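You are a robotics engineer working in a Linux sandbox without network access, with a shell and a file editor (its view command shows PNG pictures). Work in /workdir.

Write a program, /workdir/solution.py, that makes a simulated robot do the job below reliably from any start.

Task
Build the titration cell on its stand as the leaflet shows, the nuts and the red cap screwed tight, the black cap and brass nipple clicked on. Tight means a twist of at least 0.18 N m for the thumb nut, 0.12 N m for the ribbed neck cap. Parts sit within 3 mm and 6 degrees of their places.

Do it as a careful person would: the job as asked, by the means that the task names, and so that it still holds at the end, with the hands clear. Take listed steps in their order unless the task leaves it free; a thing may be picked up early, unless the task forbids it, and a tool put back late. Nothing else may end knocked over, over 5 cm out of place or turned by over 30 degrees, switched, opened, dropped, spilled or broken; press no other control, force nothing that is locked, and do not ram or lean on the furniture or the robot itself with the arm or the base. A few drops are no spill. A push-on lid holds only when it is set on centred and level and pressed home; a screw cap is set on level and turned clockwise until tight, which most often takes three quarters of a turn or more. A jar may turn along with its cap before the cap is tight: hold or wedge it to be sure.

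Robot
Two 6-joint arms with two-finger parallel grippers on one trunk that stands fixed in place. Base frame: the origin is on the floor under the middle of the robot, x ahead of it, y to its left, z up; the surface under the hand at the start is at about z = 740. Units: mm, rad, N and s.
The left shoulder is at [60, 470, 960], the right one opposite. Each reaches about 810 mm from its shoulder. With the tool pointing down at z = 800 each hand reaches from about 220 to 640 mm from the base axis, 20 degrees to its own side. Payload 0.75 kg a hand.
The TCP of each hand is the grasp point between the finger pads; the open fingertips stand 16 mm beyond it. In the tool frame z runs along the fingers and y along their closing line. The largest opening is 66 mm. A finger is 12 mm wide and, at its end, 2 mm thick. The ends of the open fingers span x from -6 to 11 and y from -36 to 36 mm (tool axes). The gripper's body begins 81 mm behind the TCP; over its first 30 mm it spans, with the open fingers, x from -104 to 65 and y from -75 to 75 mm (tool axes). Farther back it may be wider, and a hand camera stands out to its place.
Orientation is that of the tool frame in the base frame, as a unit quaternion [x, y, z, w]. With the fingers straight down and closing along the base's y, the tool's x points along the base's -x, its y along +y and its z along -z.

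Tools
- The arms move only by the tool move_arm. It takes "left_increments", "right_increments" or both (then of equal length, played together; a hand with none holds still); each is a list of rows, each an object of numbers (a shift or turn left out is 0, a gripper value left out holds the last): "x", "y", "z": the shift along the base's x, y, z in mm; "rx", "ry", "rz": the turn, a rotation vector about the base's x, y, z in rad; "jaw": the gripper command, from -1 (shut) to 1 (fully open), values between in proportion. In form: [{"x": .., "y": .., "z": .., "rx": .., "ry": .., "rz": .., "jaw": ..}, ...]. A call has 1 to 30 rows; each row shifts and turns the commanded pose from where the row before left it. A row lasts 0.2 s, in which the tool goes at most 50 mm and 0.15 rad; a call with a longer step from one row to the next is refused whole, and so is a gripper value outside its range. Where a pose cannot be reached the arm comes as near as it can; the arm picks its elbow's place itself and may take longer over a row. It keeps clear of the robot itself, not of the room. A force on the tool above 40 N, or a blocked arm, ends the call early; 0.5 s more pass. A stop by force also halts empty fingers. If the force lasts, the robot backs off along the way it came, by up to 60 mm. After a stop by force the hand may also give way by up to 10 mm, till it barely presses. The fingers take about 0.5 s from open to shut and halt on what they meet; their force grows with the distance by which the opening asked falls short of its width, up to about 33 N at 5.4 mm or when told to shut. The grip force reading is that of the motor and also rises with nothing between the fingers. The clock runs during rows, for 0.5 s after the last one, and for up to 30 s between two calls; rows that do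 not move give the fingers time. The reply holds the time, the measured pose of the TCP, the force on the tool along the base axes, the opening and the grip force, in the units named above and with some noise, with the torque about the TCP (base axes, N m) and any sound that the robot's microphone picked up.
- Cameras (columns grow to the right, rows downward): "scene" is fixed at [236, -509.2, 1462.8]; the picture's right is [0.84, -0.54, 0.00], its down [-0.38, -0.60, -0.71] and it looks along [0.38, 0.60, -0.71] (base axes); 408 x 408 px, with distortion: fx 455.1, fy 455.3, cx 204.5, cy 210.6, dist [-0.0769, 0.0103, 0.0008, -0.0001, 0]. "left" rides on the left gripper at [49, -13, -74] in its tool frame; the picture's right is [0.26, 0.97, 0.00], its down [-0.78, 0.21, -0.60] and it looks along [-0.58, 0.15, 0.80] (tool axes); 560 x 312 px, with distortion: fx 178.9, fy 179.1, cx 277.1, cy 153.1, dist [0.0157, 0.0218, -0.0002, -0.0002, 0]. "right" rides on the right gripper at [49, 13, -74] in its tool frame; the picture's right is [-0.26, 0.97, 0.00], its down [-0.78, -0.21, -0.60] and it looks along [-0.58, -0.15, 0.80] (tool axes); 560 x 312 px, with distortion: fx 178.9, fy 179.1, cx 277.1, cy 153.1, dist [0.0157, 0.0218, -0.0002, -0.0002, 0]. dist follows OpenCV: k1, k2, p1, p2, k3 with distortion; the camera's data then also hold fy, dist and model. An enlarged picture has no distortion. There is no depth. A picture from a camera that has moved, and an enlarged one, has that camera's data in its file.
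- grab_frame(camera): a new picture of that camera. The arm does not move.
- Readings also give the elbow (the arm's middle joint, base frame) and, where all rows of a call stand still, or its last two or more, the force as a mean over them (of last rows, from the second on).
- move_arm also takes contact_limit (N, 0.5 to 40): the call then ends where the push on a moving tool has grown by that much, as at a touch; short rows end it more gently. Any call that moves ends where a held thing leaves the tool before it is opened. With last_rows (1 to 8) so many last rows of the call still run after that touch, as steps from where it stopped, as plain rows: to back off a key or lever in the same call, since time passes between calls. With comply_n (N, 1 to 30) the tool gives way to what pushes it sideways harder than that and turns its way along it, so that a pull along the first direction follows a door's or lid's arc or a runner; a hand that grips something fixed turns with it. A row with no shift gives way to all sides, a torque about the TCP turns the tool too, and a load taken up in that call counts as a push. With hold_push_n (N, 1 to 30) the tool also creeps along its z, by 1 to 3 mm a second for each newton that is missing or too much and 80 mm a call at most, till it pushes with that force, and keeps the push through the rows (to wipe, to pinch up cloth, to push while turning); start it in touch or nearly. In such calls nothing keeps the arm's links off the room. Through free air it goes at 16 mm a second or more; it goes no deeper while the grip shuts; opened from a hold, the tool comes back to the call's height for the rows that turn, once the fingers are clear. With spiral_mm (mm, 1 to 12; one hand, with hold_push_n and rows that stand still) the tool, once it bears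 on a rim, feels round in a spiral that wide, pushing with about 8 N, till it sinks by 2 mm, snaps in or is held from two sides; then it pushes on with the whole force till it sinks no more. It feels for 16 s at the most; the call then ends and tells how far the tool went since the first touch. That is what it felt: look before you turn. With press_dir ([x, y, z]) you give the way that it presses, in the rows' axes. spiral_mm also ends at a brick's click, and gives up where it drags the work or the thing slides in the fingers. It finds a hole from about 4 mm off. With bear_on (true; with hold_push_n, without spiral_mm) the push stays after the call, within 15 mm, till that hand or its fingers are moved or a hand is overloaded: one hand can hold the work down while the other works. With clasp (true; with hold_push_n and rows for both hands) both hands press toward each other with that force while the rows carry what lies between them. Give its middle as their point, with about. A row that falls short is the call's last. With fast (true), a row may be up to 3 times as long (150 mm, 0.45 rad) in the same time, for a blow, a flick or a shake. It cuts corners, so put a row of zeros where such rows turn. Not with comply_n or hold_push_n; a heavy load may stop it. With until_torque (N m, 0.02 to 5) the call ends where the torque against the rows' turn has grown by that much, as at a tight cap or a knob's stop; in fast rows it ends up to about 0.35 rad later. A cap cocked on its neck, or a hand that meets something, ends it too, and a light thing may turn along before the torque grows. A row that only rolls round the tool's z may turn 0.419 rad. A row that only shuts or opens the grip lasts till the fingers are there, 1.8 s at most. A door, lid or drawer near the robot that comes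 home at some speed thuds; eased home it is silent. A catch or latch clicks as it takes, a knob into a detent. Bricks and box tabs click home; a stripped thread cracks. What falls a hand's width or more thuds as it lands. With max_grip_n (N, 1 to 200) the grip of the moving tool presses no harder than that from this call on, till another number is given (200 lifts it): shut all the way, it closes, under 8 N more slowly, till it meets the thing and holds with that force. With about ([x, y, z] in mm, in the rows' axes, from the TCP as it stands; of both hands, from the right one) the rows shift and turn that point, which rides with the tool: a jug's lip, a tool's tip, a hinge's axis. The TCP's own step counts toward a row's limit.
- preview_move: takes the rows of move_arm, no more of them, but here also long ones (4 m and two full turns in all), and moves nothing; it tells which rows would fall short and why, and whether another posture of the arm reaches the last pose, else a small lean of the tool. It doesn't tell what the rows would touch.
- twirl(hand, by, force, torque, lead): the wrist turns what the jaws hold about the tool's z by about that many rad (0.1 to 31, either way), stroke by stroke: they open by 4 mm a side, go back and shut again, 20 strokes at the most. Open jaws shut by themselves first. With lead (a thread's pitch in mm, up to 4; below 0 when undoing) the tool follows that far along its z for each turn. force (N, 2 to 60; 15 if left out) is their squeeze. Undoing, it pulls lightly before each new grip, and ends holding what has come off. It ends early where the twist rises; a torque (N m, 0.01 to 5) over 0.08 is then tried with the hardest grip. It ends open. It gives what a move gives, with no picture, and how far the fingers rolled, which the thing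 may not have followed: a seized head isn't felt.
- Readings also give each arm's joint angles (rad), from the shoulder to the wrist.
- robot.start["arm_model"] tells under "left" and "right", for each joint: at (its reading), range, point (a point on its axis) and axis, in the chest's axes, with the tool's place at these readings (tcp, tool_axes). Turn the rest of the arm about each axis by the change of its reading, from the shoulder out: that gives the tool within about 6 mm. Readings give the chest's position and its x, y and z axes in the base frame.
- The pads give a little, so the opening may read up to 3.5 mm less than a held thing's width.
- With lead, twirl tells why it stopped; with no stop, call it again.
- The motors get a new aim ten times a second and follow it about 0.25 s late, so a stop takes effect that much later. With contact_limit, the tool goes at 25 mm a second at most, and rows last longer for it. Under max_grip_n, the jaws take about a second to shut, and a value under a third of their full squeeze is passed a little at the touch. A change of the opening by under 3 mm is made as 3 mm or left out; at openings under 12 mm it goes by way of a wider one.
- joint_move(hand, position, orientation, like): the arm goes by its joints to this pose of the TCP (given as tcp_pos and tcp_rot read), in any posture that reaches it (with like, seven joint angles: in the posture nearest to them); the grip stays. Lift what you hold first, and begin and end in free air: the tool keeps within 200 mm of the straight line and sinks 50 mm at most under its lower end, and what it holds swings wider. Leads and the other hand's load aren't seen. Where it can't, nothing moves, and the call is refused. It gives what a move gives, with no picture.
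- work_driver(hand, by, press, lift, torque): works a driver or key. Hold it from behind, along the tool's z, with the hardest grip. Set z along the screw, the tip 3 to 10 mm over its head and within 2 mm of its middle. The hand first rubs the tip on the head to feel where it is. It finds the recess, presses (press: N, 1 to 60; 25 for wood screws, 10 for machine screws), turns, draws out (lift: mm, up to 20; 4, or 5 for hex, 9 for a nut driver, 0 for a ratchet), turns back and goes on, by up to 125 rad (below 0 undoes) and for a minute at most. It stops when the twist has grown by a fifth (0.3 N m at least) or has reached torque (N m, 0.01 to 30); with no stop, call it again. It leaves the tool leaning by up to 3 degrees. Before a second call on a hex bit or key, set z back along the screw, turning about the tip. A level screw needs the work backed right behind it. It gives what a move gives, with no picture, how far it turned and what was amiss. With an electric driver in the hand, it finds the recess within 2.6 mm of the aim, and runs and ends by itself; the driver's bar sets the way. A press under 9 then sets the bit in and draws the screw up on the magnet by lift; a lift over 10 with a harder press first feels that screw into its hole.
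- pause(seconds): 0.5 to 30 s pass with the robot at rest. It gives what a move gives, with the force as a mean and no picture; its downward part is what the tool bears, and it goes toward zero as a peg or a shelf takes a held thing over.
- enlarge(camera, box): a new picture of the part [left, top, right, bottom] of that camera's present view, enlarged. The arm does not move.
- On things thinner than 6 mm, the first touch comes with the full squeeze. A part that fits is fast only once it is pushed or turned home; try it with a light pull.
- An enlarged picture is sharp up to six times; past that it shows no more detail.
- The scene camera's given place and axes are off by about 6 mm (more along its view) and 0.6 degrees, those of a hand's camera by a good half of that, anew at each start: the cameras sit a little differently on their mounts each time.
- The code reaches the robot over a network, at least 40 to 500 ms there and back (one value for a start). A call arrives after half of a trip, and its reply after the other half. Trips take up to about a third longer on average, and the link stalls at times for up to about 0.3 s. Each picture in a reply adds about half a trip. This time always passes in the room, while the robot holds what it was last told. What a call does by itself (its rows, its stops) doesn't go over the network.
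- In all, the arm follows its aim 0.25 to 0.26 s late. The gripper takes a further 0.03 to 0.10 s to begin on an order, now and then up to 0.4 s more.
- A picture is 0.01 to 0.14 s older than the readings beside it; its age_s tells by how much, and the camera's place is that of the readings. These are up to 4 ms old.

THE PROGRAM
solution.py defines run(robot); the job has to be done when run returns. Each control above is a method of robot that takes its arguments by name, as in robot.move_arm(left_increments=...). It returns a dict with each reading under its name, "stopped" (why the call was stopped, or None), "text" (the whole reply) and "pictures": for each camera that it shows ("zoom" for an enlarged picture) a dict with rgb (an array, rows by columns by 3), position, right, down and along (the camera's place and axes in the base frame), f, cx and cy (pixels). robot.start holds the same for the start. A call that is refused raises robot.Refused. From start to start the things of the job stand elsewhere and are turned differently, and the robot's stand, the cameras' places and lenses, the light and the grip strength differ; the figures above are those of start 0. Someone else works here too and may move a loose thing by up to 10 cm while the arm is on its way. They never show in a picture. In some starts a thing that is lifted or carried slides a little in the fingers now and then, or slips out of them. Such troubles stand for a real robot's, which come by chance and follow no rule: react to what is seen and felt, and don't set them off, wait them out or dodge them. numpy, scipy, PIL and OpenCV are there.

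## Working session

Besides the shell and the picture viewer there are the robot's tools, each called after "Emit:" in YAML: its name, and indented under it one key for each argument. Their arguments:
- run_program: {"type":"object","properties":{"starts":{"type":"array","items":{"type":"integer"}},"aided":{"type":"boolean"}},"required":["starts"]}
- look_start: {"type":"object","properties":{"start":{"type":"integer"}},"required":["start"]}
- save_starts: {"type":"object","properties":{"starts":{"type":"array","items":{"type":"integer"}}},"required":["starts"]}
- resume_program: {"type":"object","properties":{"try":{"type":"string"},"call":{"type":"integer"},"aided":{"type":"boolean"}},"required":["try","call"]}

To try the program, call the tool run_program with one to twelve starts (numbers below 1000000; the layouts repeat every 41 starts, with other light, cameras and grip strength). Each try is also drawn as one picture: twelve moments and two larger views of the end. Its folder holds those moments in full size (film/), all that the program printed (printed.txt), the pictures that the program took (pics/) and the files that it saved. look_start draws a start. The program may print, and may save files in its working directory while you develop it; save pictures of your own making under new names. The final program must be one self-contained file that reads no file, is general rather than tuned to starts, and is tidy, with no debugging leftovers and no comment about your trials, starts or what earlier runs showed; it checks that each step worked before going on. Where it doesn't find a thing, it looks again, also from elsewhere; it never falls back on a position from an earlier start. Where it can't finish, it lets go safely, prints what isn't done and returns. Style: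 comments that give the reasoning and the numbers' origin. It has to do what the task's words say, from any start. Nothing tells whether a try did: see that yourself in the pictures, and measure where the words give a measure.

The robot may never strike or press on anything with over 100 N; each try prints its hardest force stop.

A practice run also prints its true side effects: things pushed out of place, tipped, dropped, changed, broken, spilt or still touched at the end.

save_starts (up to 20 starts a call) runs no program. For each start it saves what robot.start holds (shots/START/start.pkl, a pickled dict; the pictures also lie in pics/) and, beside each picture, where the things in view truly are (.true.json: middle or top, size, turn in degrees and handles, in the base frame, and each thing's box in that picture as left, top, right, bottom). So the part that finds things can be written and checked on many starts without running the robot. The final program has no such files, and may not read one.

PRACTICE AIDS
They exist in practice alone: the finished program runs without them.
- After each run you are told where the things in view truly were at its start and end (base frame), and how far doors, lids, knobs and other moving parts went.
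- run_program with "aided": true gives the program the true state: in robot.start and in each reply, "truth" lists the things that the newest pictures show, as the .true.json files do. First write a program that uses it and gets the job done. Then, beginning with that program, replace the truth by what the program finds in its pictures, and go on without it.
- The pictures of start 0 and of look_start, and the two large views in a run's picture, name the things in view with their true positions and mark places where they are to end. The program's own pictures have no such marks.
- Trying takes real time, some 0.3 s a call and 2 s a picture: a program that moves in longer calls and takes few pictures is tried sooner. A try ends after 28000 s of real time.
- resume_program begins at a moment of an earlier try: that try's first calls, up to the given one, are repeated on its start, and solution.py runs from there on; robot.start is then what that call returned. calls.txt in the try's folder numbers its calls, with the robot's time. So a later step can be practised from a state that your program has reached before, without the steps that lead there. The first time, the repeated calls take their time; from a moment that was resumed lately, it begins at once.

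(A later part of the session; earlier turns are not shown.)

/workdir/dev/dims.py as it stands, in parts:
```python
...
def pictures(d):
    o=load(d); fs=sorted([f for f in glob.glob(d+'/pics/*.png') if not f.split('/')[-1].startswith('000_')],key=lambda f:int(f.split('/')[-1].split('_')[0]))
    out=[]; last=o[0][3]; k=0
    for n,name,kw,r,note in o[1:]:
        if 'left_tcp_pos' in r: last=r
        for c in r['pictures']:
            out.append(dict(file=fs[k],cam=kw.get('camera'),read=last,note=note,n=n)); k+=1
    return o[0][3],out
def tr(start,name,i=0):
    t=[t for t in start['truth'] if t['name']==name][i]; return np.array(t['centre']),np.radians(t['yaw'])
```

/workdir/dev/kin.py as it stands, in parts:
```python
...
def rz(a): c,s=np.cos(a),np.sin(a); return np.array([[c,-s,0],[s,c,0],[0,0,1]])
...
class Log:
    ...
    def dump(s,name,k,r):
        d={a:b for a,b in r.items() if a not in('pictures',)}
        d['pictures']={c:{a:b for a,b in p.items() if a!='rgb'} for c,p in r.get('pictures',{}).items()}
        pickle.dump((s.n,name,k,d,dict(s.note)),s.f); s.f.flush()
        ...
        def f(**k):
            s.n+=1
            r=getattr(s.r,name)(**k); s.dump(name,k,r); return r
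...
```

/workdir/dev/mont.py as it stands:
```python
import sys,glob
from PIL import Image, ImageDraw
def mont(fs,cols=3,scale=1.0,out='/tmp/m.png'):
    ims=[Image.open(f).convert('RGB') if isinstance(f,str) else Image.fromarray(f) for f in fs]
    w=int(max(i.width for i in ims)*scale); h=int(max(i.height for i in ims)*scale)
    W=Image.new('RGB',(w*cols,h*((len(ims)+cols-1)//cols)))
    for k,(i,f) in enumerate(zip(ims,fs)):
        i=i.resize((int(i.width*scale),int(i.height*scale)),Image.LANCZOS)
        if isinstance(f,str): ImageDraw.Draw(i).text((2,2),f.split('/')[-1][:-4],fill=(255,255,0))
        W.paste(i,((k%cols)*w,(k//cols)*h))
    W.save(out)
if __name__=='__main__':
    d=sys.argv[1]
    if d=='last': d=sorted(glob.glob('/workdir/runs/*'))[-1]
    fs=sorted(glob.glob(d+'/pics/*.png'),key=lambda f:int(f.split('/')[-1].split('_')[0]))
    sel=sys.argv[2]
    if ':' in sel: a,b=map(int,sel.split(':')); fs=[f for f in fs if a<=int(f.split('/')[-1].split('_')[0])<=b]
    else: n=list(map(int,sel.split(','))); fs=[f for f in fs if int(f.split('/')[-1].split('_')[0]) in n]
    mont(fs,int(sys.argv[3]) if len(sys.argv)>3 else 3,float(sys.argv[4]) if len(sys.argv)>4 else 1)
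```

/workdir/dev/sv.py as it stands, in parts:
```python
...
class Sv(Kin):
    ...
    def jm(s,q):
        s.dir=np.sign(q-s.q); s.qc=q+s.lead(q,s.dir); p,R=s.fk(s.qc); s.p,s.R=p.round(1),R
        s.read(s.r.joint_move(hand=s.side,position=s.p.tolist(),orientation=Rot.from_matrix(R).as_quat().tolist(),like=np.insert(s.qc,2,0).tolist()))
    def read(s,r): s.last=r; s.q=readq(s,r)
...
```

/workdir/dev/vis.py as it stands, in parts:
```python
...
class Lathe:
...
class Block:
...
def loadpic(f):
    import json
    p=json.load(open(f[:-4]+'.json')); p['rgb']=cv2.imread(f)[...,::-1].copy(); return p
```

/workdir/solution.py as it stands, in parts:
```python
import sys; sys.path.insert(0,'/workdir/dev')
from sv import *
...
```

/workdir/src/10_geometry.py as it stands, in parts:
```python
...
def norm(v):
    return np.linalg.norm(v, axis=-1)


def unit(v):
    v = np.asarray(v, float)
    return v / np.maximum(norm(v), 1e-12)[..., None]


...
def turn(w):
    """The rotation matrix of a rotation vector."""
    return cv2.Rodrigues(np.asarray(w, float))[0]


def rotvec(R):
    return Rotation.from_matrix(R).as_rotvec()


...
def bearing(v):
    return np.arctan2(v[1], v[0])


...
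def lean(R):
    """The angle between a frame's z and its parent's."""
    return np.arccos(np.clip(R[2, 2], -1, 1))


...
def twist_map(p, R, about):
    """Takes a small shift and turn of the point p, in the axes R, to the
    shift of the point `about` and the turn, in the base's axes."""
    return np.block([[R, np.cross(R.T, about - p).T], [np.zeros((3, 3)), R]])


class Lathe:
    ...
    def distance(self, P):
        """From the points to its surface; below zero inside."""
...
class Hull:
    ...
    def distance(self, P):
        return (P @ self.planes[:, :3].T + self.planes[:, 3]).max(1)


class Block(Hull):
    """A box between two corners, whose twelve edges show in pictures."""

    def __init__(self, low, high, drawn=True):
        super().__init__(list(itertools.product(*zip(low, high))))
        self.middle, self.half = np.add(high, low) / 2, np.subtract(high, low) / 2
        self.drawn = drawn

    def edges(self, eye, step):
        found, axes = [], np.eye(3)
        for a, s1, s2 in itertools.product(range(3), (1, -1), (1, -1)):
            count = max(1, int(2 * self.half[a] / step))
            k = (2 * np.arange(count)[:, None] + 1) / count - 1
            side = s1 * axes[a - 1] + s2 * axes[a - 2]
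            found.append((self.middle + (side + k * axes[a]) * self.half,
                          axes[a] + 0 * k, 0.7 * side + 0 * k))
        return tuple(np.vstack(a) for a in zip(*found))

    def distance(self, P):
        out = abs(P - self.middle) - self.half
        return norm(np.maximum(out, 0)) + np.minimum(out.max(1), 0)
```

```bash
cd /workdir; cat > src/30_belief.py <<'E'


# ----------------------------------------------------------------------------
# What is known, and how well. One Kalman filter holds the errors of the arms'
# readings, of the cameras' mounts and of the place of every thing, so that
# each picture both finds things and calibrates the robot.
# ----------------------------------------------------------------------------

class Belief:
    def __init__(self):
        self.cov = np.zeros((0, 0))
        self.owners = []

    def enlist(self, owner, spread):
        first = len(self.cov)
        owner.belief, owner.states = self, slice(first, first + len(spread))
        self.cov = np.pad(self.cov, (0, len(spread)))
        self.owners.append(owner)
        self.reset(owner.states, spread)

    def reset(self, states, spread):
        self.fade(states, 0.0, spread)

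    def fade(self, states, keep, spread):
        """Keeps a share of what is known of these states; the rest is new chance."""
        self.cov[states] *= keep
        self.cov[:, states] *= keep
        self.cov[states, states] += (1 - keep ** 2) * np.diag(np.square(spread))

    def update(self, A, prior, found, information):
        """The quantities A x, whose covariance was `prior`, came out as
        `found` in a fit that added this much information."""
        gain = np.linalg.solve(prior, A @ self.cov).T
        after = np.linalg.inv(np.linalg.inv(prior) + information)
        change = gain @ found
        self.cov -= gain @ (prior - after) @ gain.T
        self.cov = (self.cov + self.cov.T) / 2
        for owner in self.owners:
            owner.absorb(change[owner.states])


class Frame:
    """A pose in a parent's axes; its six states are a shift and a turn."""

    def __init__(self, belief, parent, p, R, spread):
        self.parent, self.p, self.R = parent, np.array(p, float), np.array(R, float)
        belief.enlist(self, spread)

    def base(self):
        return self.parent.pose() if self.parent else (np.zeros(3), np.eye(3))

    def pose(self):
        p, R = self.base()
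        return p + R @ self.p, R @ self.R

    def point(self, *local):
        p, R = self.pose()
        return p + R @ local

    def jacobian(self, about):
        """How the states shift the point `about` of this frame, and turn it."""
        J = self.parent.jacobian(about) if self.parent else np.zeros((6, len(self.belief.cov)))
        p, R = self.base()
        J[:, self.states] += twist_map(p + R @ self.p, R, about)
        return J

    def absorb(self, change):
        self.p, self.R = self.p + change[:3], turn(change[3:]) @ self.R

    def put(self, parent, p, R, spread):
        self.parent, self.p, self.R = parent, np.array(p, float), np.array(R, float)
        self.belief.reset(self.states, spread)

    def hand_to(self, parent, spread):
        """Stays where it is, but goes with another parent from now on."""
        (p, R), (p0, R0) = self.pose(), parent.pose()
        self.put(parent, (p - p0) @ R0, R0.T @ R, spread)

    def loosen(self, spread):
        self.belief.cov[self.states, self.states] += np.diag(np.square(spread))

    def rides_on(self, other):
        return self is other or (self.parent is not None and self.parent.rides_on(other))


class Body:
    """Solids at a pose."""

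    def __init__(self, solids, p, R):
        self.solids, self.p, self.R = solids, p, R
        self.corners = np.vstack([s.corners for s in solids]) @ R.T + p
        low, high = self.corners.min(0), self.corners.max(0)
        self.middle, self.size = (low + high) / 2, norm(high - low) / 2

    def moved(self, twist, about):
        W = turn(twist[3:])
        return Body(self.solids, about + W @ (self.p - about) + twist[:3], W @ self.R)

    def local(self, P):
        return (P - self.p) @ self.R

    def edges(self, eye, step):
        found = [s.edges(self.local(eye), step) for s in self.solids if s.drawn]
        P, T, N = (np.vstack(a) @ self.R.T for a in zip(*found))
        return P + self.p, T, N

    def hides(self, eye, P):
        hidden = np.zeros(len(P), bool)
        near = np.flatnonzero(norm(np.cross(unit(P - eye), self.middle - eye)) < self.size)
        for solid in self.solids if len(near) else ():
            hidden[near] |= solid.hides(self.local(eye), self.local(P[near]))
        return hidden

    def clearance(self, P, far):
        """The least distance to the points, or `far` if that is less."""
        Q = self.local(P[norm(P - self.middle) < self.size + far])
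        for solid in self.solids if len(Q) else ():
            near = ((Q > solid.corners.min(0) - far) & (Q < solid.corners.max(0) + far)).all(1)
            if near.any():
                far = min(far, solid.distance(Q[near]).min())
        return far


class Thing(Frame):
    """A thing of the job. Its origin is the middle of its underside."""

    def __init__(self, belief, name, kind):
        super().__init__(belief, None, np.zeros(3), np.eye(3), np.zeros(6))
        self.name, self.kind = name, kind

    def body(self):
        return Body(self.kind.solids, *self.pose())
E
cat > src/40_arm.py <<'E'


# ----------------------------------------------------------------------------
# The arms.
# ----------------------------------------------------------------------------

# Link lengths and the upper arm's crook, as they follow from the joints'
# points in robot.start["arm_model"].
UPPER_ARM, FOREARM, HAND, CROOK = 305.85, 300.0, 199.8, 0.19597
OPENING = 66.0

# How far the real hand may be from the readings. The task's "2 to 6 degrees"
# are mostly fixed offsets of the joints; then come bending under the arm's
# weight (rad per N m) and the shoulder's place and lean.
ARM_SPREAD = [0.035] * 6 + [0, 3e-4, 5e-4, 5e-3, 5e-3, 0] + [2, 2, 2, 0.004, 0.004, 0]
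# What that model leaves over; it is new after about 100 mm of travel.
SLACK_SPREAD = [0.25] * 3 + [0.0015] * 3

# A joint stops short of its aim: it sags (rad per N m of weight), and its
# friction holds it back against the way it moves (rad, and rad per N m).
# These are first guesses; Arm.lag learns the rest from the readings.
SAG = np.array([0, -2.4, -1.3, -15, 0, 0]) / 1000
DRAG = np.array([2.6, 7.0, 7.5, 2.0, 3.0, 3.0]) / 1000
LOAD_DRAG = np.array([0, 1.2, 0, 0, 0, 0]) / 1000


class Arm:
    """Steers the real hand, not the command, and is the frame of that hand."""
    parent = None
    rides_on = Frame.rides_on
    point = Frame.point

    def __init__(self, robot, belief, side):
        self.robot, self.side, self.sign = robot, side, 1 if side == "right" else -1
        model = robot.start["arm_model"][side]
        self.shoulder = np.add(model["point"][1], robot.start["chest position"])
        self.limits = np.delete(model["range"], 2, 0)      # the third joint is a dummy
        self.q = np.delete(model["at"], 2)
        self.gap, self.force = robot.start[side + "_finger_gap"], np.zeros(3)
        self.errors = np.zeros(len(ARM_SPREAD) + len(SLACK_SPREAD))
        belief.enlist(self, ARM_SPREAD + SLACK_SPREAD)
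        self.way, self.lag = np.ones(6), np.zeros((2, 6))
        self.aim = self.command = self.other = None

    # --- kinematics ---

    def chain(self, q):
        """The hand's pose, and each joint's axis and a point on it."""
        swung = rz(self.sign * q[0])
        elbow = self.shoulder + swung @ ry(q[1] + CROOK)[:, 2] * UPPER_ARM
        fore = swung @ ry(q[1] + q[2])
        wrist = elbow + fore[:, 2] * FOREARM
        rolled = fore @ rz(self.sign * q[3])
        R = rolled @ ry(q[4]) @ rz(self.sign * q[5])
        axes = np.array([self.sign * EZ, swung[:, 1], swung[:, 1],
                         self.sign * fore[:, 2], rolled[:, 1], self.sign * R[:, 2]])
        pivots = np.array([self.shoulder, self.shoulder, elbow, wrist, wrist, wrist])
        return wrist + R[:, 2] * HAND, R, axes, pivots

    def rates(self, q):
        p, _, axes, pivots = self.chain(q)
        return np.vstack([np.cross(axes, p - pivots).T, axes.T])

    def weight(self, q):
        """Torque of the arm's weight at each joint (N m), from rough masses (kg)."""
        _, R, axes, pivots = self.chain(q)
        shoulder, elbow, wrist = pivots[1:4]
        places = np.array([(shoulder + elbow) / 2, (elbow + wrist) / 2, wrist, wrist + 80 * R[:, 2]])
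        masses = np.array([1.2, 1.0, 0.4, 0.9]) * (np.arange(6)[:, None] <= [1, 2, 3, 5])
        moments = masses @ places - masses.sum(1)[:, None] * pivots
        return -9.81e-3 * (moments[:, 1] * axes[:, 0] - moments[:, 0] * axes[:, 1])

    def bent(self, q):
        return q + self.errors[:6] + self.errors[6:12] * self.weight(q)

    def pose(self, q=None):
        """Where the real hand is at these readings."""
        p, R, _, _ = self.chain(self.bent(self.q if q is None else q))
        W, e = turn(self.errors[15:18]), self.errors
        return self.shoulder + W @ (p - self.shoulder) + e[12:15] + e[18:21], turn(e[21:]) @ W @ R

    def solve(self, p, R):
        """The readings at which the real hand has this pose; None if out of reach."""
        W, e = turn(self.errors[15:18]), self.errors
        R = W.T @ turn(-e[21:]) @ R
        wrist = (p - e[12:15] - e[18:21] - self.shoulder) @ W - R[:, 2] * HAND
        cos = (wrist @ wrist - UPPER_ARM ** 2 - FOREARM ** 2) / (2 * UPPER_ARM * FOREARM)
        if abs(cos) > 0.985:        # nearly straight, the elbow answers a mm with a degree
            return None
        bend = np.arccos(cos)
        rise = (np.arctan2(norm(wrist[:2]), wrist[2])
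                - np.arctan2(FOREARM * np.sin(bend), UPPER_ARM + FOREARM * cos))
        M = (rz(bearing(wrist)) @ ry(rise + bend)).T @ R
        flip = 1 if M[0, 2] >= 0 else -1
        q = np.array([self.sign * bearing(wrist), rise - CROOK, bend + CROOK,
                      self.sign * bearing(flip * M[:, 2]), flip * lean(M),
                      self.sign * np.arctan2(flip * M[2, 1], -flip * M[2, 0])])
        q = q - (self.bent(q) - q)
        return q if ((q > self.limits[:, 0] + 0.08) & (q < self.limits[:, 1] - 0.08)).all() else None

    def jacobian(self, about):
        J = np.zeros((6, len(self.belief.cov)))
        p = self.pose()[0]
        at_hand = twist_map(p, np.eye(3), about)
        joints = at_hand @ self.rates(self.bent(self.q))
        J[:, self.states] = np.hstack([joints, joints * self.weight(self.q),
                                       twist_map(self.shoulder, np.eye(3), about), at_hand])
        return J

    def absorb(self, change):
        self.errors += change

    def sharpened(self, q, p, R=None):
        """Joint readings come in whole mrad; a pose read with them is finer."""
        p0, R0, _, _ = self.chain(q)
        J = self.rates(q)
        A, b = [np.eye(6) / 4e-4, J[:3] / 0.08], [np.zeros(6), (p - p0) / 0.08]
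        if R is not None:
            A, b = [np.eye(6) / 4e-3, J[:3] / 0.05, J[3:] / 2e-4], [b[0], (p - p0) / 0.05, rotvec(R @ R0.T) / 2e-4]
        return q + np.linalg.lstsq(np.vstack(A), np.concatenate(b), rcond=None)[0]

    def note(self, reply):
        q = self.sharpened(np.delete(reply[self.side + "_joint angles"], 2), reply[self.side + "_tcp_pos"])
        keep = np.exp(-norm(self.rates(q) @ (q - self.q) * [1, 1, 1, 200, 200, 200]) / 100)
        self.belief.fade(slice(self.states.stop - 6, self.states.stop), keep, SLACK_SPREAD)
        self.errors[18:] *= keep
        self.q, self.gap = q, reply[self.side + "_finger_gap"]
        self.force = np.array(reply.get(self.side + "_mean force", reply[self.side + "_ft_force"]))

    # --- motion ---

    def call(self, name, **arguments):
        reply = getattr(self.robot, name)(**arguments)
        self.note(reply)
        self.other.note(reply)
        return reply

    def lead(self, q):
        """By how much the aim has to be ahead for the joints to come to q."""
        weight = self.weight(q)
        return (SAG * weight + self.way * (DRAG + LOAD_DRAG * abs(weight))
                + self.lag[(self.way > 0) * 1, range(6)])

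    def anchor(self):
        """Rows only add to the command, which no reading gives. A joint move
        to where the hand is makes the command known."""
        self.aim = self.q + self.lead(self.q)
        p, R, _, _ = self.chain(self.aim)
        self.command = p, R
        self.call("joint_move", hand=self.side, position=p.tolist(),
                  orientation=Rotation.from_matrix(R).as_quat().tolist(),
                  like=np.insert(self.aim, 2, 0).tolist())

    def rows(self, aims):
        """Rows through these joint aims, split to stay under 50 mm and 0.15 rad."""
        rows = []
        for aim in aims:
            step = self.rates(aim) @ (aim - self.aim)
            count = 1 + int(max(norm(step[:3]) / 40, norm(step[3:]) / 0.125))
            for q in np.linspace(self.aim, aim, count + 1)[1:]:
                (p, R, _, _), (p0, R0) = self.chain(q), self.command
                # Rounded as the robot rounds them, or the command would drift.
                shift, spin = (p - p0).round(1), (rotvec(R @ R0.T) / DEG).round(2) * DEG
                self.command = p0 + shift, turn(spin) @ R0
                rows.append(dict(zip(("x", "y", "z", "rx", "ry", "rz"), np.r_[shift, spin].tolist())))
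            self.aim = aim
        return rows

    def send(self, rows, **options):
        for first in range(0, len(rows), 30):
            reply = self.call("move_arm", **{self.side + "_increments": rows[first:first + 30]}, **options)
            if reply["stopped"] or "out of reach" in reply["text"]:
                break
        return reply

    def follow(self, path, learn=0.6, jaw=None):
        """Through these readings, one to a row, with friction allowed for."""
        aims, last = [], self.q
        for q in path:
            self.way = np.where(abs(q - last) > 5e-4, np.sign(q - last), self.way)
            aims.append(q + self.lead(q))
            last = q
        rows = self.rows(aims)
        if jaw is not None:
            rows[0]["jaw"] = float(2 * jaw / OPENING - 1)
        reply = self.send(rows)
        # Each aim also has some chance error, so only a share of a miss is learnt.
        miss = learn * np.clip(path[-1] - self.q, -0.02, 0.02)
        self.lag += miss * np.where((self.way > 0) == [[False], [True]], 1, 0.5)
        return reply

    def joint_path(self, start, goal, step=30):
        """Evenly in the joints, about `step` mm to a row."""
        change = goal - start
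        span = max(norm(self.rates((start + goal) / 2)[:3] @ change), abs(change).max() * 250)
        return list(np.linspace(start, goal, 2 + int(span / step))[1:])

    def line(self, start, goal, step=10):
        """Straight from one pose to another; None if some of it is out of reach."""
        shift, spin = goal[0] - start[0], rotvec(goal[1] @ start[1].T)
        count = 1 + int(max(norm(shift), norm(spin) * 150) / step)
        path = [self.solve(start[0] + k * shift, turn(k * spin) @ start[1])
                for k in np.arange(1, count + 1) / count]
        return None if any(q is None for q in path) else path

    def eased(self, path):
        """The same path with its last step drawn out, so that nothing overshoots."""
        before = path[-2] if len(path) > 1 else self.q
        return path[:-1] + [before + k * (path[-1] - before) for k in (0.6, 0.9, 1)]

    def jaw(self, opening, **options):
        return self.send([{"jaw": float(2 * min(opening, OPENING) / OPENING - 1)}, {}], **options)
E
cat > src/50_vision.py <<'E'


# ----------------------------------------------------------------------------
# Seeing: the outlines of known solids are laid on the edges of a picture.
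# ----------------------------------------------------------------------------

# An edge counts by half where the colour changes by this much to a pixel,
# which is about three times the cameras' grain after smoothing.
EDGE = 4.0


class Camera(Frame):
    def __init__(self, robot, belief, name, arm=None):
        picture = robot.start["pictures"][name]
        p, R = self.given(picture)
        # The spreads are the task's figures for how the mounts differ.
        spread = [6, 6, 8, 0.01, 0.01, 0.01]
        if arm:
            p0, R0, _, _ = arm.chain(arm.q)
            p, R, spread = (p - p0) @ R0, R0.T @ R, [3, 3, 3, 0.006, 0.006, 0.006]
        super().__init__(belief, arm, p, R, spread)
        self.robot, self.name, self.mount = robot, name, (p, R)
        self.lens = picture["f"], np.array([picture["cx"], picture["cy"]]), picture["dist"][:2]
        self.size = np.array(picture["rgb"].shape[1::-1])

    @staticmethod
    def given(picture):
        axes = np.array([picture["right"], picture["down"], picture["along"]]).T
        return np.array(picture["position"], float), Rotation.from_matrix(axes).as_matrix()

    def pixels(self, P, pose=None):
        """Where points lie in the whole, distorted picture."""
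        (p, R), (f, centre, (k1, k2)) = pose or self.pose(), self.lens
        X = (P - p) @ R
        x = np.clip(X[..., :2] / np.maximum(X[..., 2:], 1), -3, 3)
        rr = np.minimum((x * x).sum(-1, keepdims=True), 3)
        return f * x * (1 + k1 * rr + k2 * rr * rr) + centre

    def shoot(self, P=None, margin=0.0):
        """A view enlarged round the points and a margin (mm), or else the whole."""
        low, high = np.zeros(2), self.size.astype(float)
        if P is not None:
            u = np.clip(self.pixels(P), 0, self.size)
            extra = margin * self.lens[0] / norm(P.mean(0) - self.pose()[0])
            # Beyond six times a picture shows no more.
            half = self.size * np.clip(((np.ptp(u, axis=0) + 2 * extra) / self.size).max(), 1 / 6, 1) / 2
            middle = np.clip((u.min(0) + u.max(0)) / 2, half, self.size - half)
            low, high = np.maximum(middle - half, 0), np.minimum(middle + half, self.size)
        picture = self.robot.enlarge(camera=self.name, box=[*low.tolist(), *high.tolist()])["pictures"]["zoom"]
        if self.parent:
            # The arm may have crept since it was read; the picture tells by how much.
            p, R = self.given(picture)
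            R = R @ self.mount[1].T
            self.parent.q = self.parent.sharpened(self.parent.q, p - R @ self.mount[0], R)
        return View(self, picture)


class View:
    """An undistorted picture."""

    def __init__(self, camera, picture):
        self.camera, self.f = camera, picture["f"]
        self.centre = np.array([picture["cx"], picture["cy"]])
        self.image = cv2.GaussianBlur(picture["rgb"].astype(np.float32), (0, 0), 0.8)
        self.size = np.array(self.image.shape[1::-1])
        self.readings = camera.parent and (camera.parent.q, camera.parent.gap)
        self.maps = None
        self.refresh()

    def refresh(self):
        self.eye, self.axes = self.camera.pose()

    def project(self, P):
        X = (P - self.eye) @ self.axes
        return self.f * X[..., :2] / np.maximum(X[..., 2:], 1e-3) + self.centre

    def inside(self, u, margin=3):
        return ((u > margin) & (u < self.size - 1 - margin)).all(-1)

    def across(self, P, T):
        """The direction, in the picture, across edges with these tangents."""
        return unit(self.project(P + 0.05 * T) - self.project(P))[..., ::-1] * [1, -1]

    def rates(self, P, n, about):
        """How a shift, and a turn round `about`, move the points along n (px)."""
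        X = (P - self.eye) @ self.axes
        g = (np.c_[n, -(n * X[:, :2]).sum(1) / X[:, 2]] * self.f / X[:, 2:]) @ self.axes.T
        return np.c_[g, np.cross(P - about, g)]

    def outline(self, body, blockers, margin=3):
        """Those edge points of a body that the camera can see, 6 px apart."""
        P, T, N = body.edges(self.eye, max(6 * norm(body.middle - self.eye) / self.f, 0.8))
        seen = np.flatnonzero(self.inside(self.project(P), margin))
        for blocker in [body] + blockers:
            seen = seen[~blocker.hides(self.eye, P[seen] + 0.25 * N[seen])]
        return P[seen], T[seen]

    def peaks(self, u, n, reach):
        """Offsets and strengths (0 to 1) of the edges crossed by short lines along n."""
        s = np.arange(-reach - 2, reach + 3, dtype=np.float32)
        profile = 0
        for k in (-2.5, 0, 2.5):
            at = ((u + k * n[:, ::-1] * [1, -1])[:, None] + s[:, None] * n[:, None]).astype(np.float32)
            profile = profile + cv2.remap(self.image, at[..., 0], at[..., 1], cv2.INTER_LINEAR,
                                          borderMode=cv2.BORDER_REPLICATE)
        slope = norm(profile[:, 2:] - profile[:, :-2]) / 6
        a, b, c = slope[:, :-2], slope[:, 1:-1], slope[:, 2:]
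        top = (b >= a) & (b > c) & (b > 0.3 * EDGE)
        offsets = s[2:-2] + np.where(top, 0.5 * (a - c) / np.minimum(a - 2 * b + c, -1e-6), 0)
        return offsets, np.where(top, b * b / (b * b + EDGE ** 2), 0)

    def edge_maps(self):
        """At half size, for each of 12 directions: how much an edge stands out there."""
        if self.maps is None:
            small = cv2.resize(self.image, None, fx=0.5, fy=0.5, interpolation=cv2.INTER_AREA)
            gx, gy = (cv2.Sobel(small, cv2.CV_32F, *d) / 16 for d in ((1, 0), (0, 1)))
            xx, xy, yy = (gx * gx).sum(2), (gx * gy).sum(2), (gy * gy).sum(2)
            total, maps = xx + yy + 1e-6, []
            for angle in np.arange(12) * np.pi / 6:
                along = np.clip(((xx - yy) * np.cos(angle) + 2 * xy * np.sin(angle)) / total, 0, 1)
                m = (along ** 3 * total / (total + EDGE ** 2)).astype(np.float32)
                m = cv2.GaussianBlur(cv2.dilate(m, np.ones((2, 2))), (0, 0), 1.0)
                maps.append(m - 0.7 * cv2.blur(m, (15, 15)))
            self.maps = np.array(maps)
        return self.maps

    def shifts(self, P, T, reach, count):
        """The best few shifts (px) of an outline, each with its score."""
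        maps, half, skip = self.edge_maps(), int(reach / 2) + 1, max(1, len(P) // 250)
        P, T = P[::skip], T[::skip]
        directions = np.round(bearing(self.across(P, T).T) / np.pi * 12).astype(int) % 12
        score = np.zeros((2 * half + 1, 2 * half + 1), np.float32)
        for (x, y), d in zip(np.round((self.project(P) - 0.5) / 2).astype(int) - half, directions):
            x0, y0 = max(x, 0), max(y, 0)
            part = maps[d, y0:max(y + 2 * half + 1, 0), x0:max(x + 2 * half + 1, 0)]
            score[y0 - y:y0 - y + part.shape[0], x0 - x:x0 - x + part.shape[1]] += part
        best = []
        for _ in range(count):
            y, x = np.unravel_index(score.argmax(), score.shape)
            best.append((score[y, x] / len(P), 2.0 * np.array([x - half, y - half])))
            score[max(y - 3, 0):y + 4, max(x - 3, 0):x + 4] = -np.inf
        return best


class Fit:
    """Moves things, as far as what is known allows, onto the edges of one view."""

    def __init__(self, view, things, blockers):
        view.refresh()
        self.view, self.things, self.blockers = view, things, blockers
        self.bodies = [thing.body() for thing in things]
        self.A = np.vstack([thing.jacobian(body.middle) - view.camera.jacobian(body.middle)
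                            for thing, body in zip(things, self.bodies)])
        # The models are a little off too: by 0.06 mm, and 0.2 % in size, hence in depth.
        self.prior = self.A @ things[0].belief.cov @ self.A.T
        for i, body in enumerate(self.bodies):
            ray = 0.002 * (body.middle - view.eye)
            self.prior[6 * i:6 * i + 6, 6 * i:6 * i + 6] += (
                np.diag([0.06] * 3 + [0.1 / body.size] * 3) ** 2 + np.pad(np.outer(ray, ray), (0, 3)))
        self.twist, self.information, self.support, self.count = None, None, None, None

    def outlines(self, twist, margin=3):
        bodies = [b.moved(x, b.middle) for b, x in zip(self.bodies, twist.reshape(-1, 6))]
        return [self.view.outline(b, [o for o in bodies if o is not b] + self.blockers, margin)
                for b in bodies]

    def starts(self, count):
        """First guesses: where a search finds the first thing and those that go with it."""
        view, middle = self.view, self.bodies[0].middle
        scale = view.f / ((middle - view.eye) @ view.axes[:, 2])
        G = np.zeros((3, len(self.prior)))
        G[:2, :3] = view.rates(np.array([middle] * 2), np.eye(2), middle)[:, :3]
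        G[2, :3] = unit(middle - view.eye)
        spread = G @ self.prior @ G.T
        reach = 3 * np.sqrt(np.linalg.eigvalsh(spread[:2, :2])[1])
        if reach < 5:
            return [np.zeros(len(self.prior))]
        gain = np.linalg.solve(spread, G @ self.prior).T
        # Another depth is worth a try where it would change the outline by 2 px.
        depth = 1.3 / np.sqrt(np.linalg.inv(spread)[2, 2])
        growth = depth * self.bodies[0].size * scale ** 2 / view.f
        found = []
        for nearer in (0, -depth, depth) if growth > 2 else (0,):
            twist = gain @ [0, 0, nearer]
            outlines = self.outlines(twist, -reach / 2)
            P, T = (np.vstack(a) for a in zip(*[
                o for o, thing in zip(outlines, self.things) if thing.rides_on(self.things[0])]))
            for score, shift in view.shifts(P, T, reach + 2, count) if len(P) > 7 else ():
                expected = spread[2, :2] @ np.linalg.solve(spread[:2, :2], shift)
                found.append((score, twist + gain @ [*shift, expected]))
        found.sort(key=lambda f: -f[0])
        return [twist for _, twist in found[:count]] or [np.zeros(len(self.prior))]

    def refine(self, twist, blurs):
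        """Each point is drawn to the edges near it, `near` shrinking from round to round."""
        view, stiffness, size = self.view, np.linalg.inv(self.prior), len(self.prior)
        for blur in blurs:
            outlines = self.outlines(twist)
            owner = np.concatenate([np.full(len(P), i) for i, (P, _) in enumerate(outlines)])
            count = np.bincount(owner, minlength=len(outlines))
            if len(owner) < 8:
                return twist, np.zeros((size, size)), 0.0 * count, count
            P, T = (np.vstack(a) for a in zip(*outlines))
            n, J, step = view.across(P, T), np.zeros((len(P), size)), np.zeros(size)
            offsets, strengths = view.peaks(view.project(P), n, int(3 * blur) + 2)
            for i, body in enumerate(self.bodies):
                mine = owner == i
                J[mine, 6 * i:6 * i + 6] = view.rates(P[mine], n[mine], body.middle + twist[6 * i:6 * i + 3])
            for _ in range(6):
                pull = strengths * np.exp(-0.5 * ((offsets - (J @ step)[:, None]) / blur) ** 2)
                total = pull.sum(1)
                weight = total / (total + 0.25)
                # Neighbouring points err together, so each counts for a quarter.
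                weighted = J.T * weight / (4 * blur ** 2)
                information = weighted @ J
                step = np.linalg.solve(information + stiffness,
                                       weighted @ ((pull * offsets).sum(1) / (total + 1e-9)) - stiffness @ twist)
            twist = twist + step
        return twist, information, np.bincount(owner, weight, len(count)) / np.maximum(count, 1), count

    def run(self, count=3):
        def merit(result):
            twist, _, support, points = result
            return support @ points / (points.sum() + 10) - 0.002 * twist @ np.linalg.solve(self.prior, twist)

        self.twist, self.information, self.support, self.count = max(
            (self.refine(twist, (5, 2.5, 1.4, 0.9)) for twist in self.starts(count)), key=merit)
        return self

    def accept(self):
        self.things[0].belief.update(self.A, self.prior, self.twist, self.information)
        self.view.refresh()
E
```

```text
(no output)
```

```bash
cd /workdir; cat > dev/build.py <<'E'
import glob,sys
def text(upto='99'):
    return ''.join(open(f).read() for f in sorted(glob.glob('/workdir/src/*.py')) if f.split('/')[-1][:2]<=upto)
if __name__=='__main__':
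    open('/workdir/dev/core.py','w').write(text())
    if len(sys.argv)>1: open('/workdir/solution.py','w').write(text())
E
cat > src/20_parts.py <<'E'


class Kind:
    def __init__(self, solids):
        self.solids = solids


def tube(bore, outside, low, high, **options):
    return Lathe([(bore, low), (outside, low), (outside, high), (bore, high)], **options)


def mark(radius, height, x, y):
    """A circle that shows on a face."""
    return Lathe([(0, height - 0.1), (radius, height), (0, height)], (x, y, 0), glass=True)


PORTS = {"green": (-16.5, -16.5), "yellow": (16.5, 16.5), "blue": (-16.5, 16.5)}
NECK = (16.5, -16.5)
POSTS = ((-55, 0), (55, 0))
STAND = Kind([Block((-74.6, -64.3, 0), (74.6, 64.3, 38)),
              Lathe([(26.5, 38), (33.8, 38), (33.8, 52), (28.4, 52), (26.5, 49)])]
             + [Lathe([(0, 38), (3.95, 38), (3.95, 145), (2.6, 147), (0, 147)], (x, y, 0)) for x, y in POSTS])
HEAD = Kind([Block((-37, -37, 0), (37, 37, 14)), Block((37, -17, 0), (71, 17, 14)),
             Block((-71, -17, 0), (-37, 17, 14)), tube(5.3, 7.5, 14, 28, at=(*NECK, 0), plain=(0,))]
            + [mark(4.6, 14, *at) for at in POSTS]
            + [mark(r, 14, *at) for at in PORTS.values() for r in (8.63, 14.45)])
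E
cat > dev/off.py <<'E'
import sys,os,json,pickle,time
sys.path.insert(0,'/workdir/dev')
import build; open('/workdir/dev/core.py','w').write(build.text())
from core import *
from dims import pictures,tr
from vis import loadpic
from mont import mont
np.set_printoptions(precision=2,suppress=True,linewidth=200)
class Fake:
    def __init__(s,d):
        s.start,s.pics=pictures(d)
        for c in s.start['pictures']: s.start['pictures'][c]['rgb']=cv2.imread(d+'/pics/000_%s.png'%c)[...,::-1]
    def enlarge(s,**k): return {'pictures':{'zoom':loadpic(s.next)}}
class Rig:
    def __init__(s,d):
        s.r=Fake(d); s.b=Belief(); s.arms={a:Arm(s.r,s.b,a) for a in('left','right')}
        s.cams={a:Camera(s.r,s.b,a,s.arms.get(a)) for a in('left','right','scene')}
    def view(s,p):
        for a in s.arms.values(): a.note(p['read'])
        s.r.next=p['file']; return s.cams[p['cam']].shoot()
    def thing(s,kind,p,yaw,sd=(3,3,0,0,0,.03)):
        t=Thing(s.b,'',kind); t.put(None,p,rz(yaw),sd); return t
def draw(view,bodies,blockers=(),scale=1.5,col=(255,0,255)):
    im=cv2.resize(view.image.clip(0,255).astype(np.uint8),None,fx=scale,fy=scale,interpolation=cv2.INTER_CUBIC)
    for b in bodies:
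        P,T=view.outline(b,[o for o in bodies if o is not b]+list(blockers))
        for u in view.project(P): cv2.circle(im,tuple(np.round(((u+.5)*scale-.5)*16).astype(int)),14,col,-1,cv2.LINE_AA,4)
    return im
def calibrate(run,skip=1,show=False):
    g=Rig('/workdir/runs/012_start%d'%run); st=g.r.start
    c,y=tr(st,'cell stand'); S=g.thing(STAND,[*c[:2],740],y,(.3,.3,0,0,0,.005)); c,y=tr(st,'cell head'); H=g.thing(HEAD,[*c[:2],740],y,(.3,.3,0,0,0,.005))
    P0=g.b.cov.copy()
    for rnd in range(2):
        g.b.cov=P0.copy()
        for p in g.r.pics[::skip]:
            if p['note']['tag']=='tray': continue
            v=g.view(p); t=time.time(); f=Fit(v,[S if p['note']['tag']=='stand' else H],[]).run()
            if show and rnd==0: print(p['cam'],p['note']['tag'],f.support,f.count,f.twist[:3],f.twist[3:]/DEG,'%.2fs'%(time.time()-t))
            if f.support[0]>.6: f.accept()
    return g
if __name__=='__main__':
    g=calibrate(2,3,True)
    for a in g.arms.values(): print(a.errors[:6]*1000,a.errors[6:12]*1000,a.errors[12:15],a.errors[15:18]*1000,g.cams[a.side].p-g.cams[a.side].mount[0])
E
export OMP_NUM_THREADS=1 OPENBLAS_NUM_THREADS=1; python3 dev/off.py
```

```text
left head [0.76] [506] [ 5.92 -1.27  0.86] [-2.34  0.23  2.25] 0.13s
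left head [0.74] [547] [0.97 0.61 0.74] [-0.21 -0.42  0.07] 0.11s
left head [0.75] [504] [ 0.51 -0.12  0.09] [-0.06 -0.05 -0.01] 0.03s
left head [0.74] [510] [-0.56  0.05 -0.12] [-0.17  0.21 -0.03] 0.11s
left head [0.73] [523] [-0.02 -0.22  0.22] [-0.05  0.04 -0.  ] 0.03s
left head [0.73] [500] [ 0.48 -0.64  0.14] [-0.09 -0.06 -0.04] 0.11s
left head [0.72] [519] [-0.01 -0.19 -0.23] [-0.11  0.12 -0.01] 0.03s
left stand [0.73] [508] [-1.19  0.17  0.52] [-0.12  0.1  -0.53] 0.09s
left stand [0.68] [483] [-0.23  0.17  0.54] [-0.05 -0.01  0.04] 0.02s
left stand [0.73] [425] [-0.26  0.02 -0.25] [ 0.01  0.01 -0.05] 0.02s
left stand [0.67] [509] [-0.78  0.55 -0.24] [-0.    0.1  -0.02] 0.02s
left stand [0.69] [483] [-0.12  0.07  0.63] [ 0.04 -0.04 -0.02] 0.02s
left stand [0.72] [457] [ 0.24 -0.56 -0.48] [-0.08 -0.    0.02] 0.02s
left stand [0.72] [492] [ 0.3  -0.17 -0.31] [-0.02 -0.11  0.06] 0.03s
right stand [0.7] [476] [ -5.87 -11.78  -6.4 ] [ 0.95  3.38 -5.16] 0.11s
right stand [0.73] [446] [ 0.53  1.92 -0.9 ] [-0.08 -0.07 -0.  ] 0.10s
right stand [0.71] [416] [ 3.26 -3.38 -0.36] [ 0.35 -0.13 -0.47] 0.08s
right stand [0.73] [426] [-0.36  0.81  0.85] [-0.03  0.08 -0.01] 0.02s
right stand [0.68] [473] [-0.81  0.83  0.41] [0.04 0.07 0.12] 0.03s
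right stand [0.71] [488] [0.05 0.18 0.7 ] [ 0.05 -0.04  0.01] 0.02s
[ 14.41   3.85   1.44 -41.8   -3.71   2.29] [ 0.   -0.16 -0.25  0.31  2.34  0.  ] [-1.79 -2.01  1.22] [ 5.52 -3.43  0.  ] [-0.97 -1.51 -2.03]
[ 19.2   -0.02  -6.93 -35.85 -27.5  -77.53] [ 0.    0.1   0.06  3.25 -1.98  0.  ] [-3.61 -2.76  0.67] [-3.38  0.75  0.  ] [-3.88 -3.08  1.48]
```

```bash
cd /workdir; cat > /tmp/g.py <<'E'
import sys; sys.path.insert(0,'/workdir/dev')
from off import *
g=calibrate(0,1); pickle.dump(g,open('/tmp/g0.pkl','wb'))
st,pics=pictures('/workdir/runs/011_start0'); ims=[]
for p in pics[-3:]:
    v=g.view(p); o=g.arms['left' if p['cam']=='right' else 'right']; P,R=o.pose(); e=(v.eye-P)@R; print(p['file'],p['cam'],e,o.gap)
    s=3; im=cv2.resize((255*(v.image/255)**.5).astype(np.uint8),None,fx=s,fy=s,interpolation=cv2.INTER_CUBIC)
    def L(a,b,c):
        u=(v.project(np.array([a,b],float)@R.T+P)+.5)*s-.5; cv2.line(im,tuple(u[0].round().astype(int)),tuple(u[1].round().astype(int)),c,1,cv2.LINE_AA)
    if abs(e[1])>abs(e[0]):
        y=np.sign(e[1])*33
        for x in range(-40,41,10): L([x,y,-100],[x,y,20],(255,0,0) if x==0 else (0,200,255))
        for z in range(-100,21,10): L([-40,y,z],[40,y,z],(255,0,0) if z==0 else (0,200,255))
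    else:
        for y in list(range(-73,-32,10))+list(range(33,74,10)): L([0,y,-100],[0,y,20],(255,0,0) if abs(y)==33 else (0,200,255))
        for z in range(-100,21,10): L([0,-73,z],[0,73,z],(255,0,0) if z==0 else (0,200,255))
    ims.append(im[:,300:1400])
mont(ims[:2],2,.85)
E
python3 /tmp/g.py
```

```text
/workdir/runs/011_start0/pics/045_zoom.png left [-56.31 192.88 -11.19] 66.0
/workdir/runs/011_start0/pics/048_zoom.png left [189.74  57.41  -9.62] 66.0
/workdir/runs/011_start0/pics/051_zoom.png left [-190.8   -53.56  -10.86] 66.0
```

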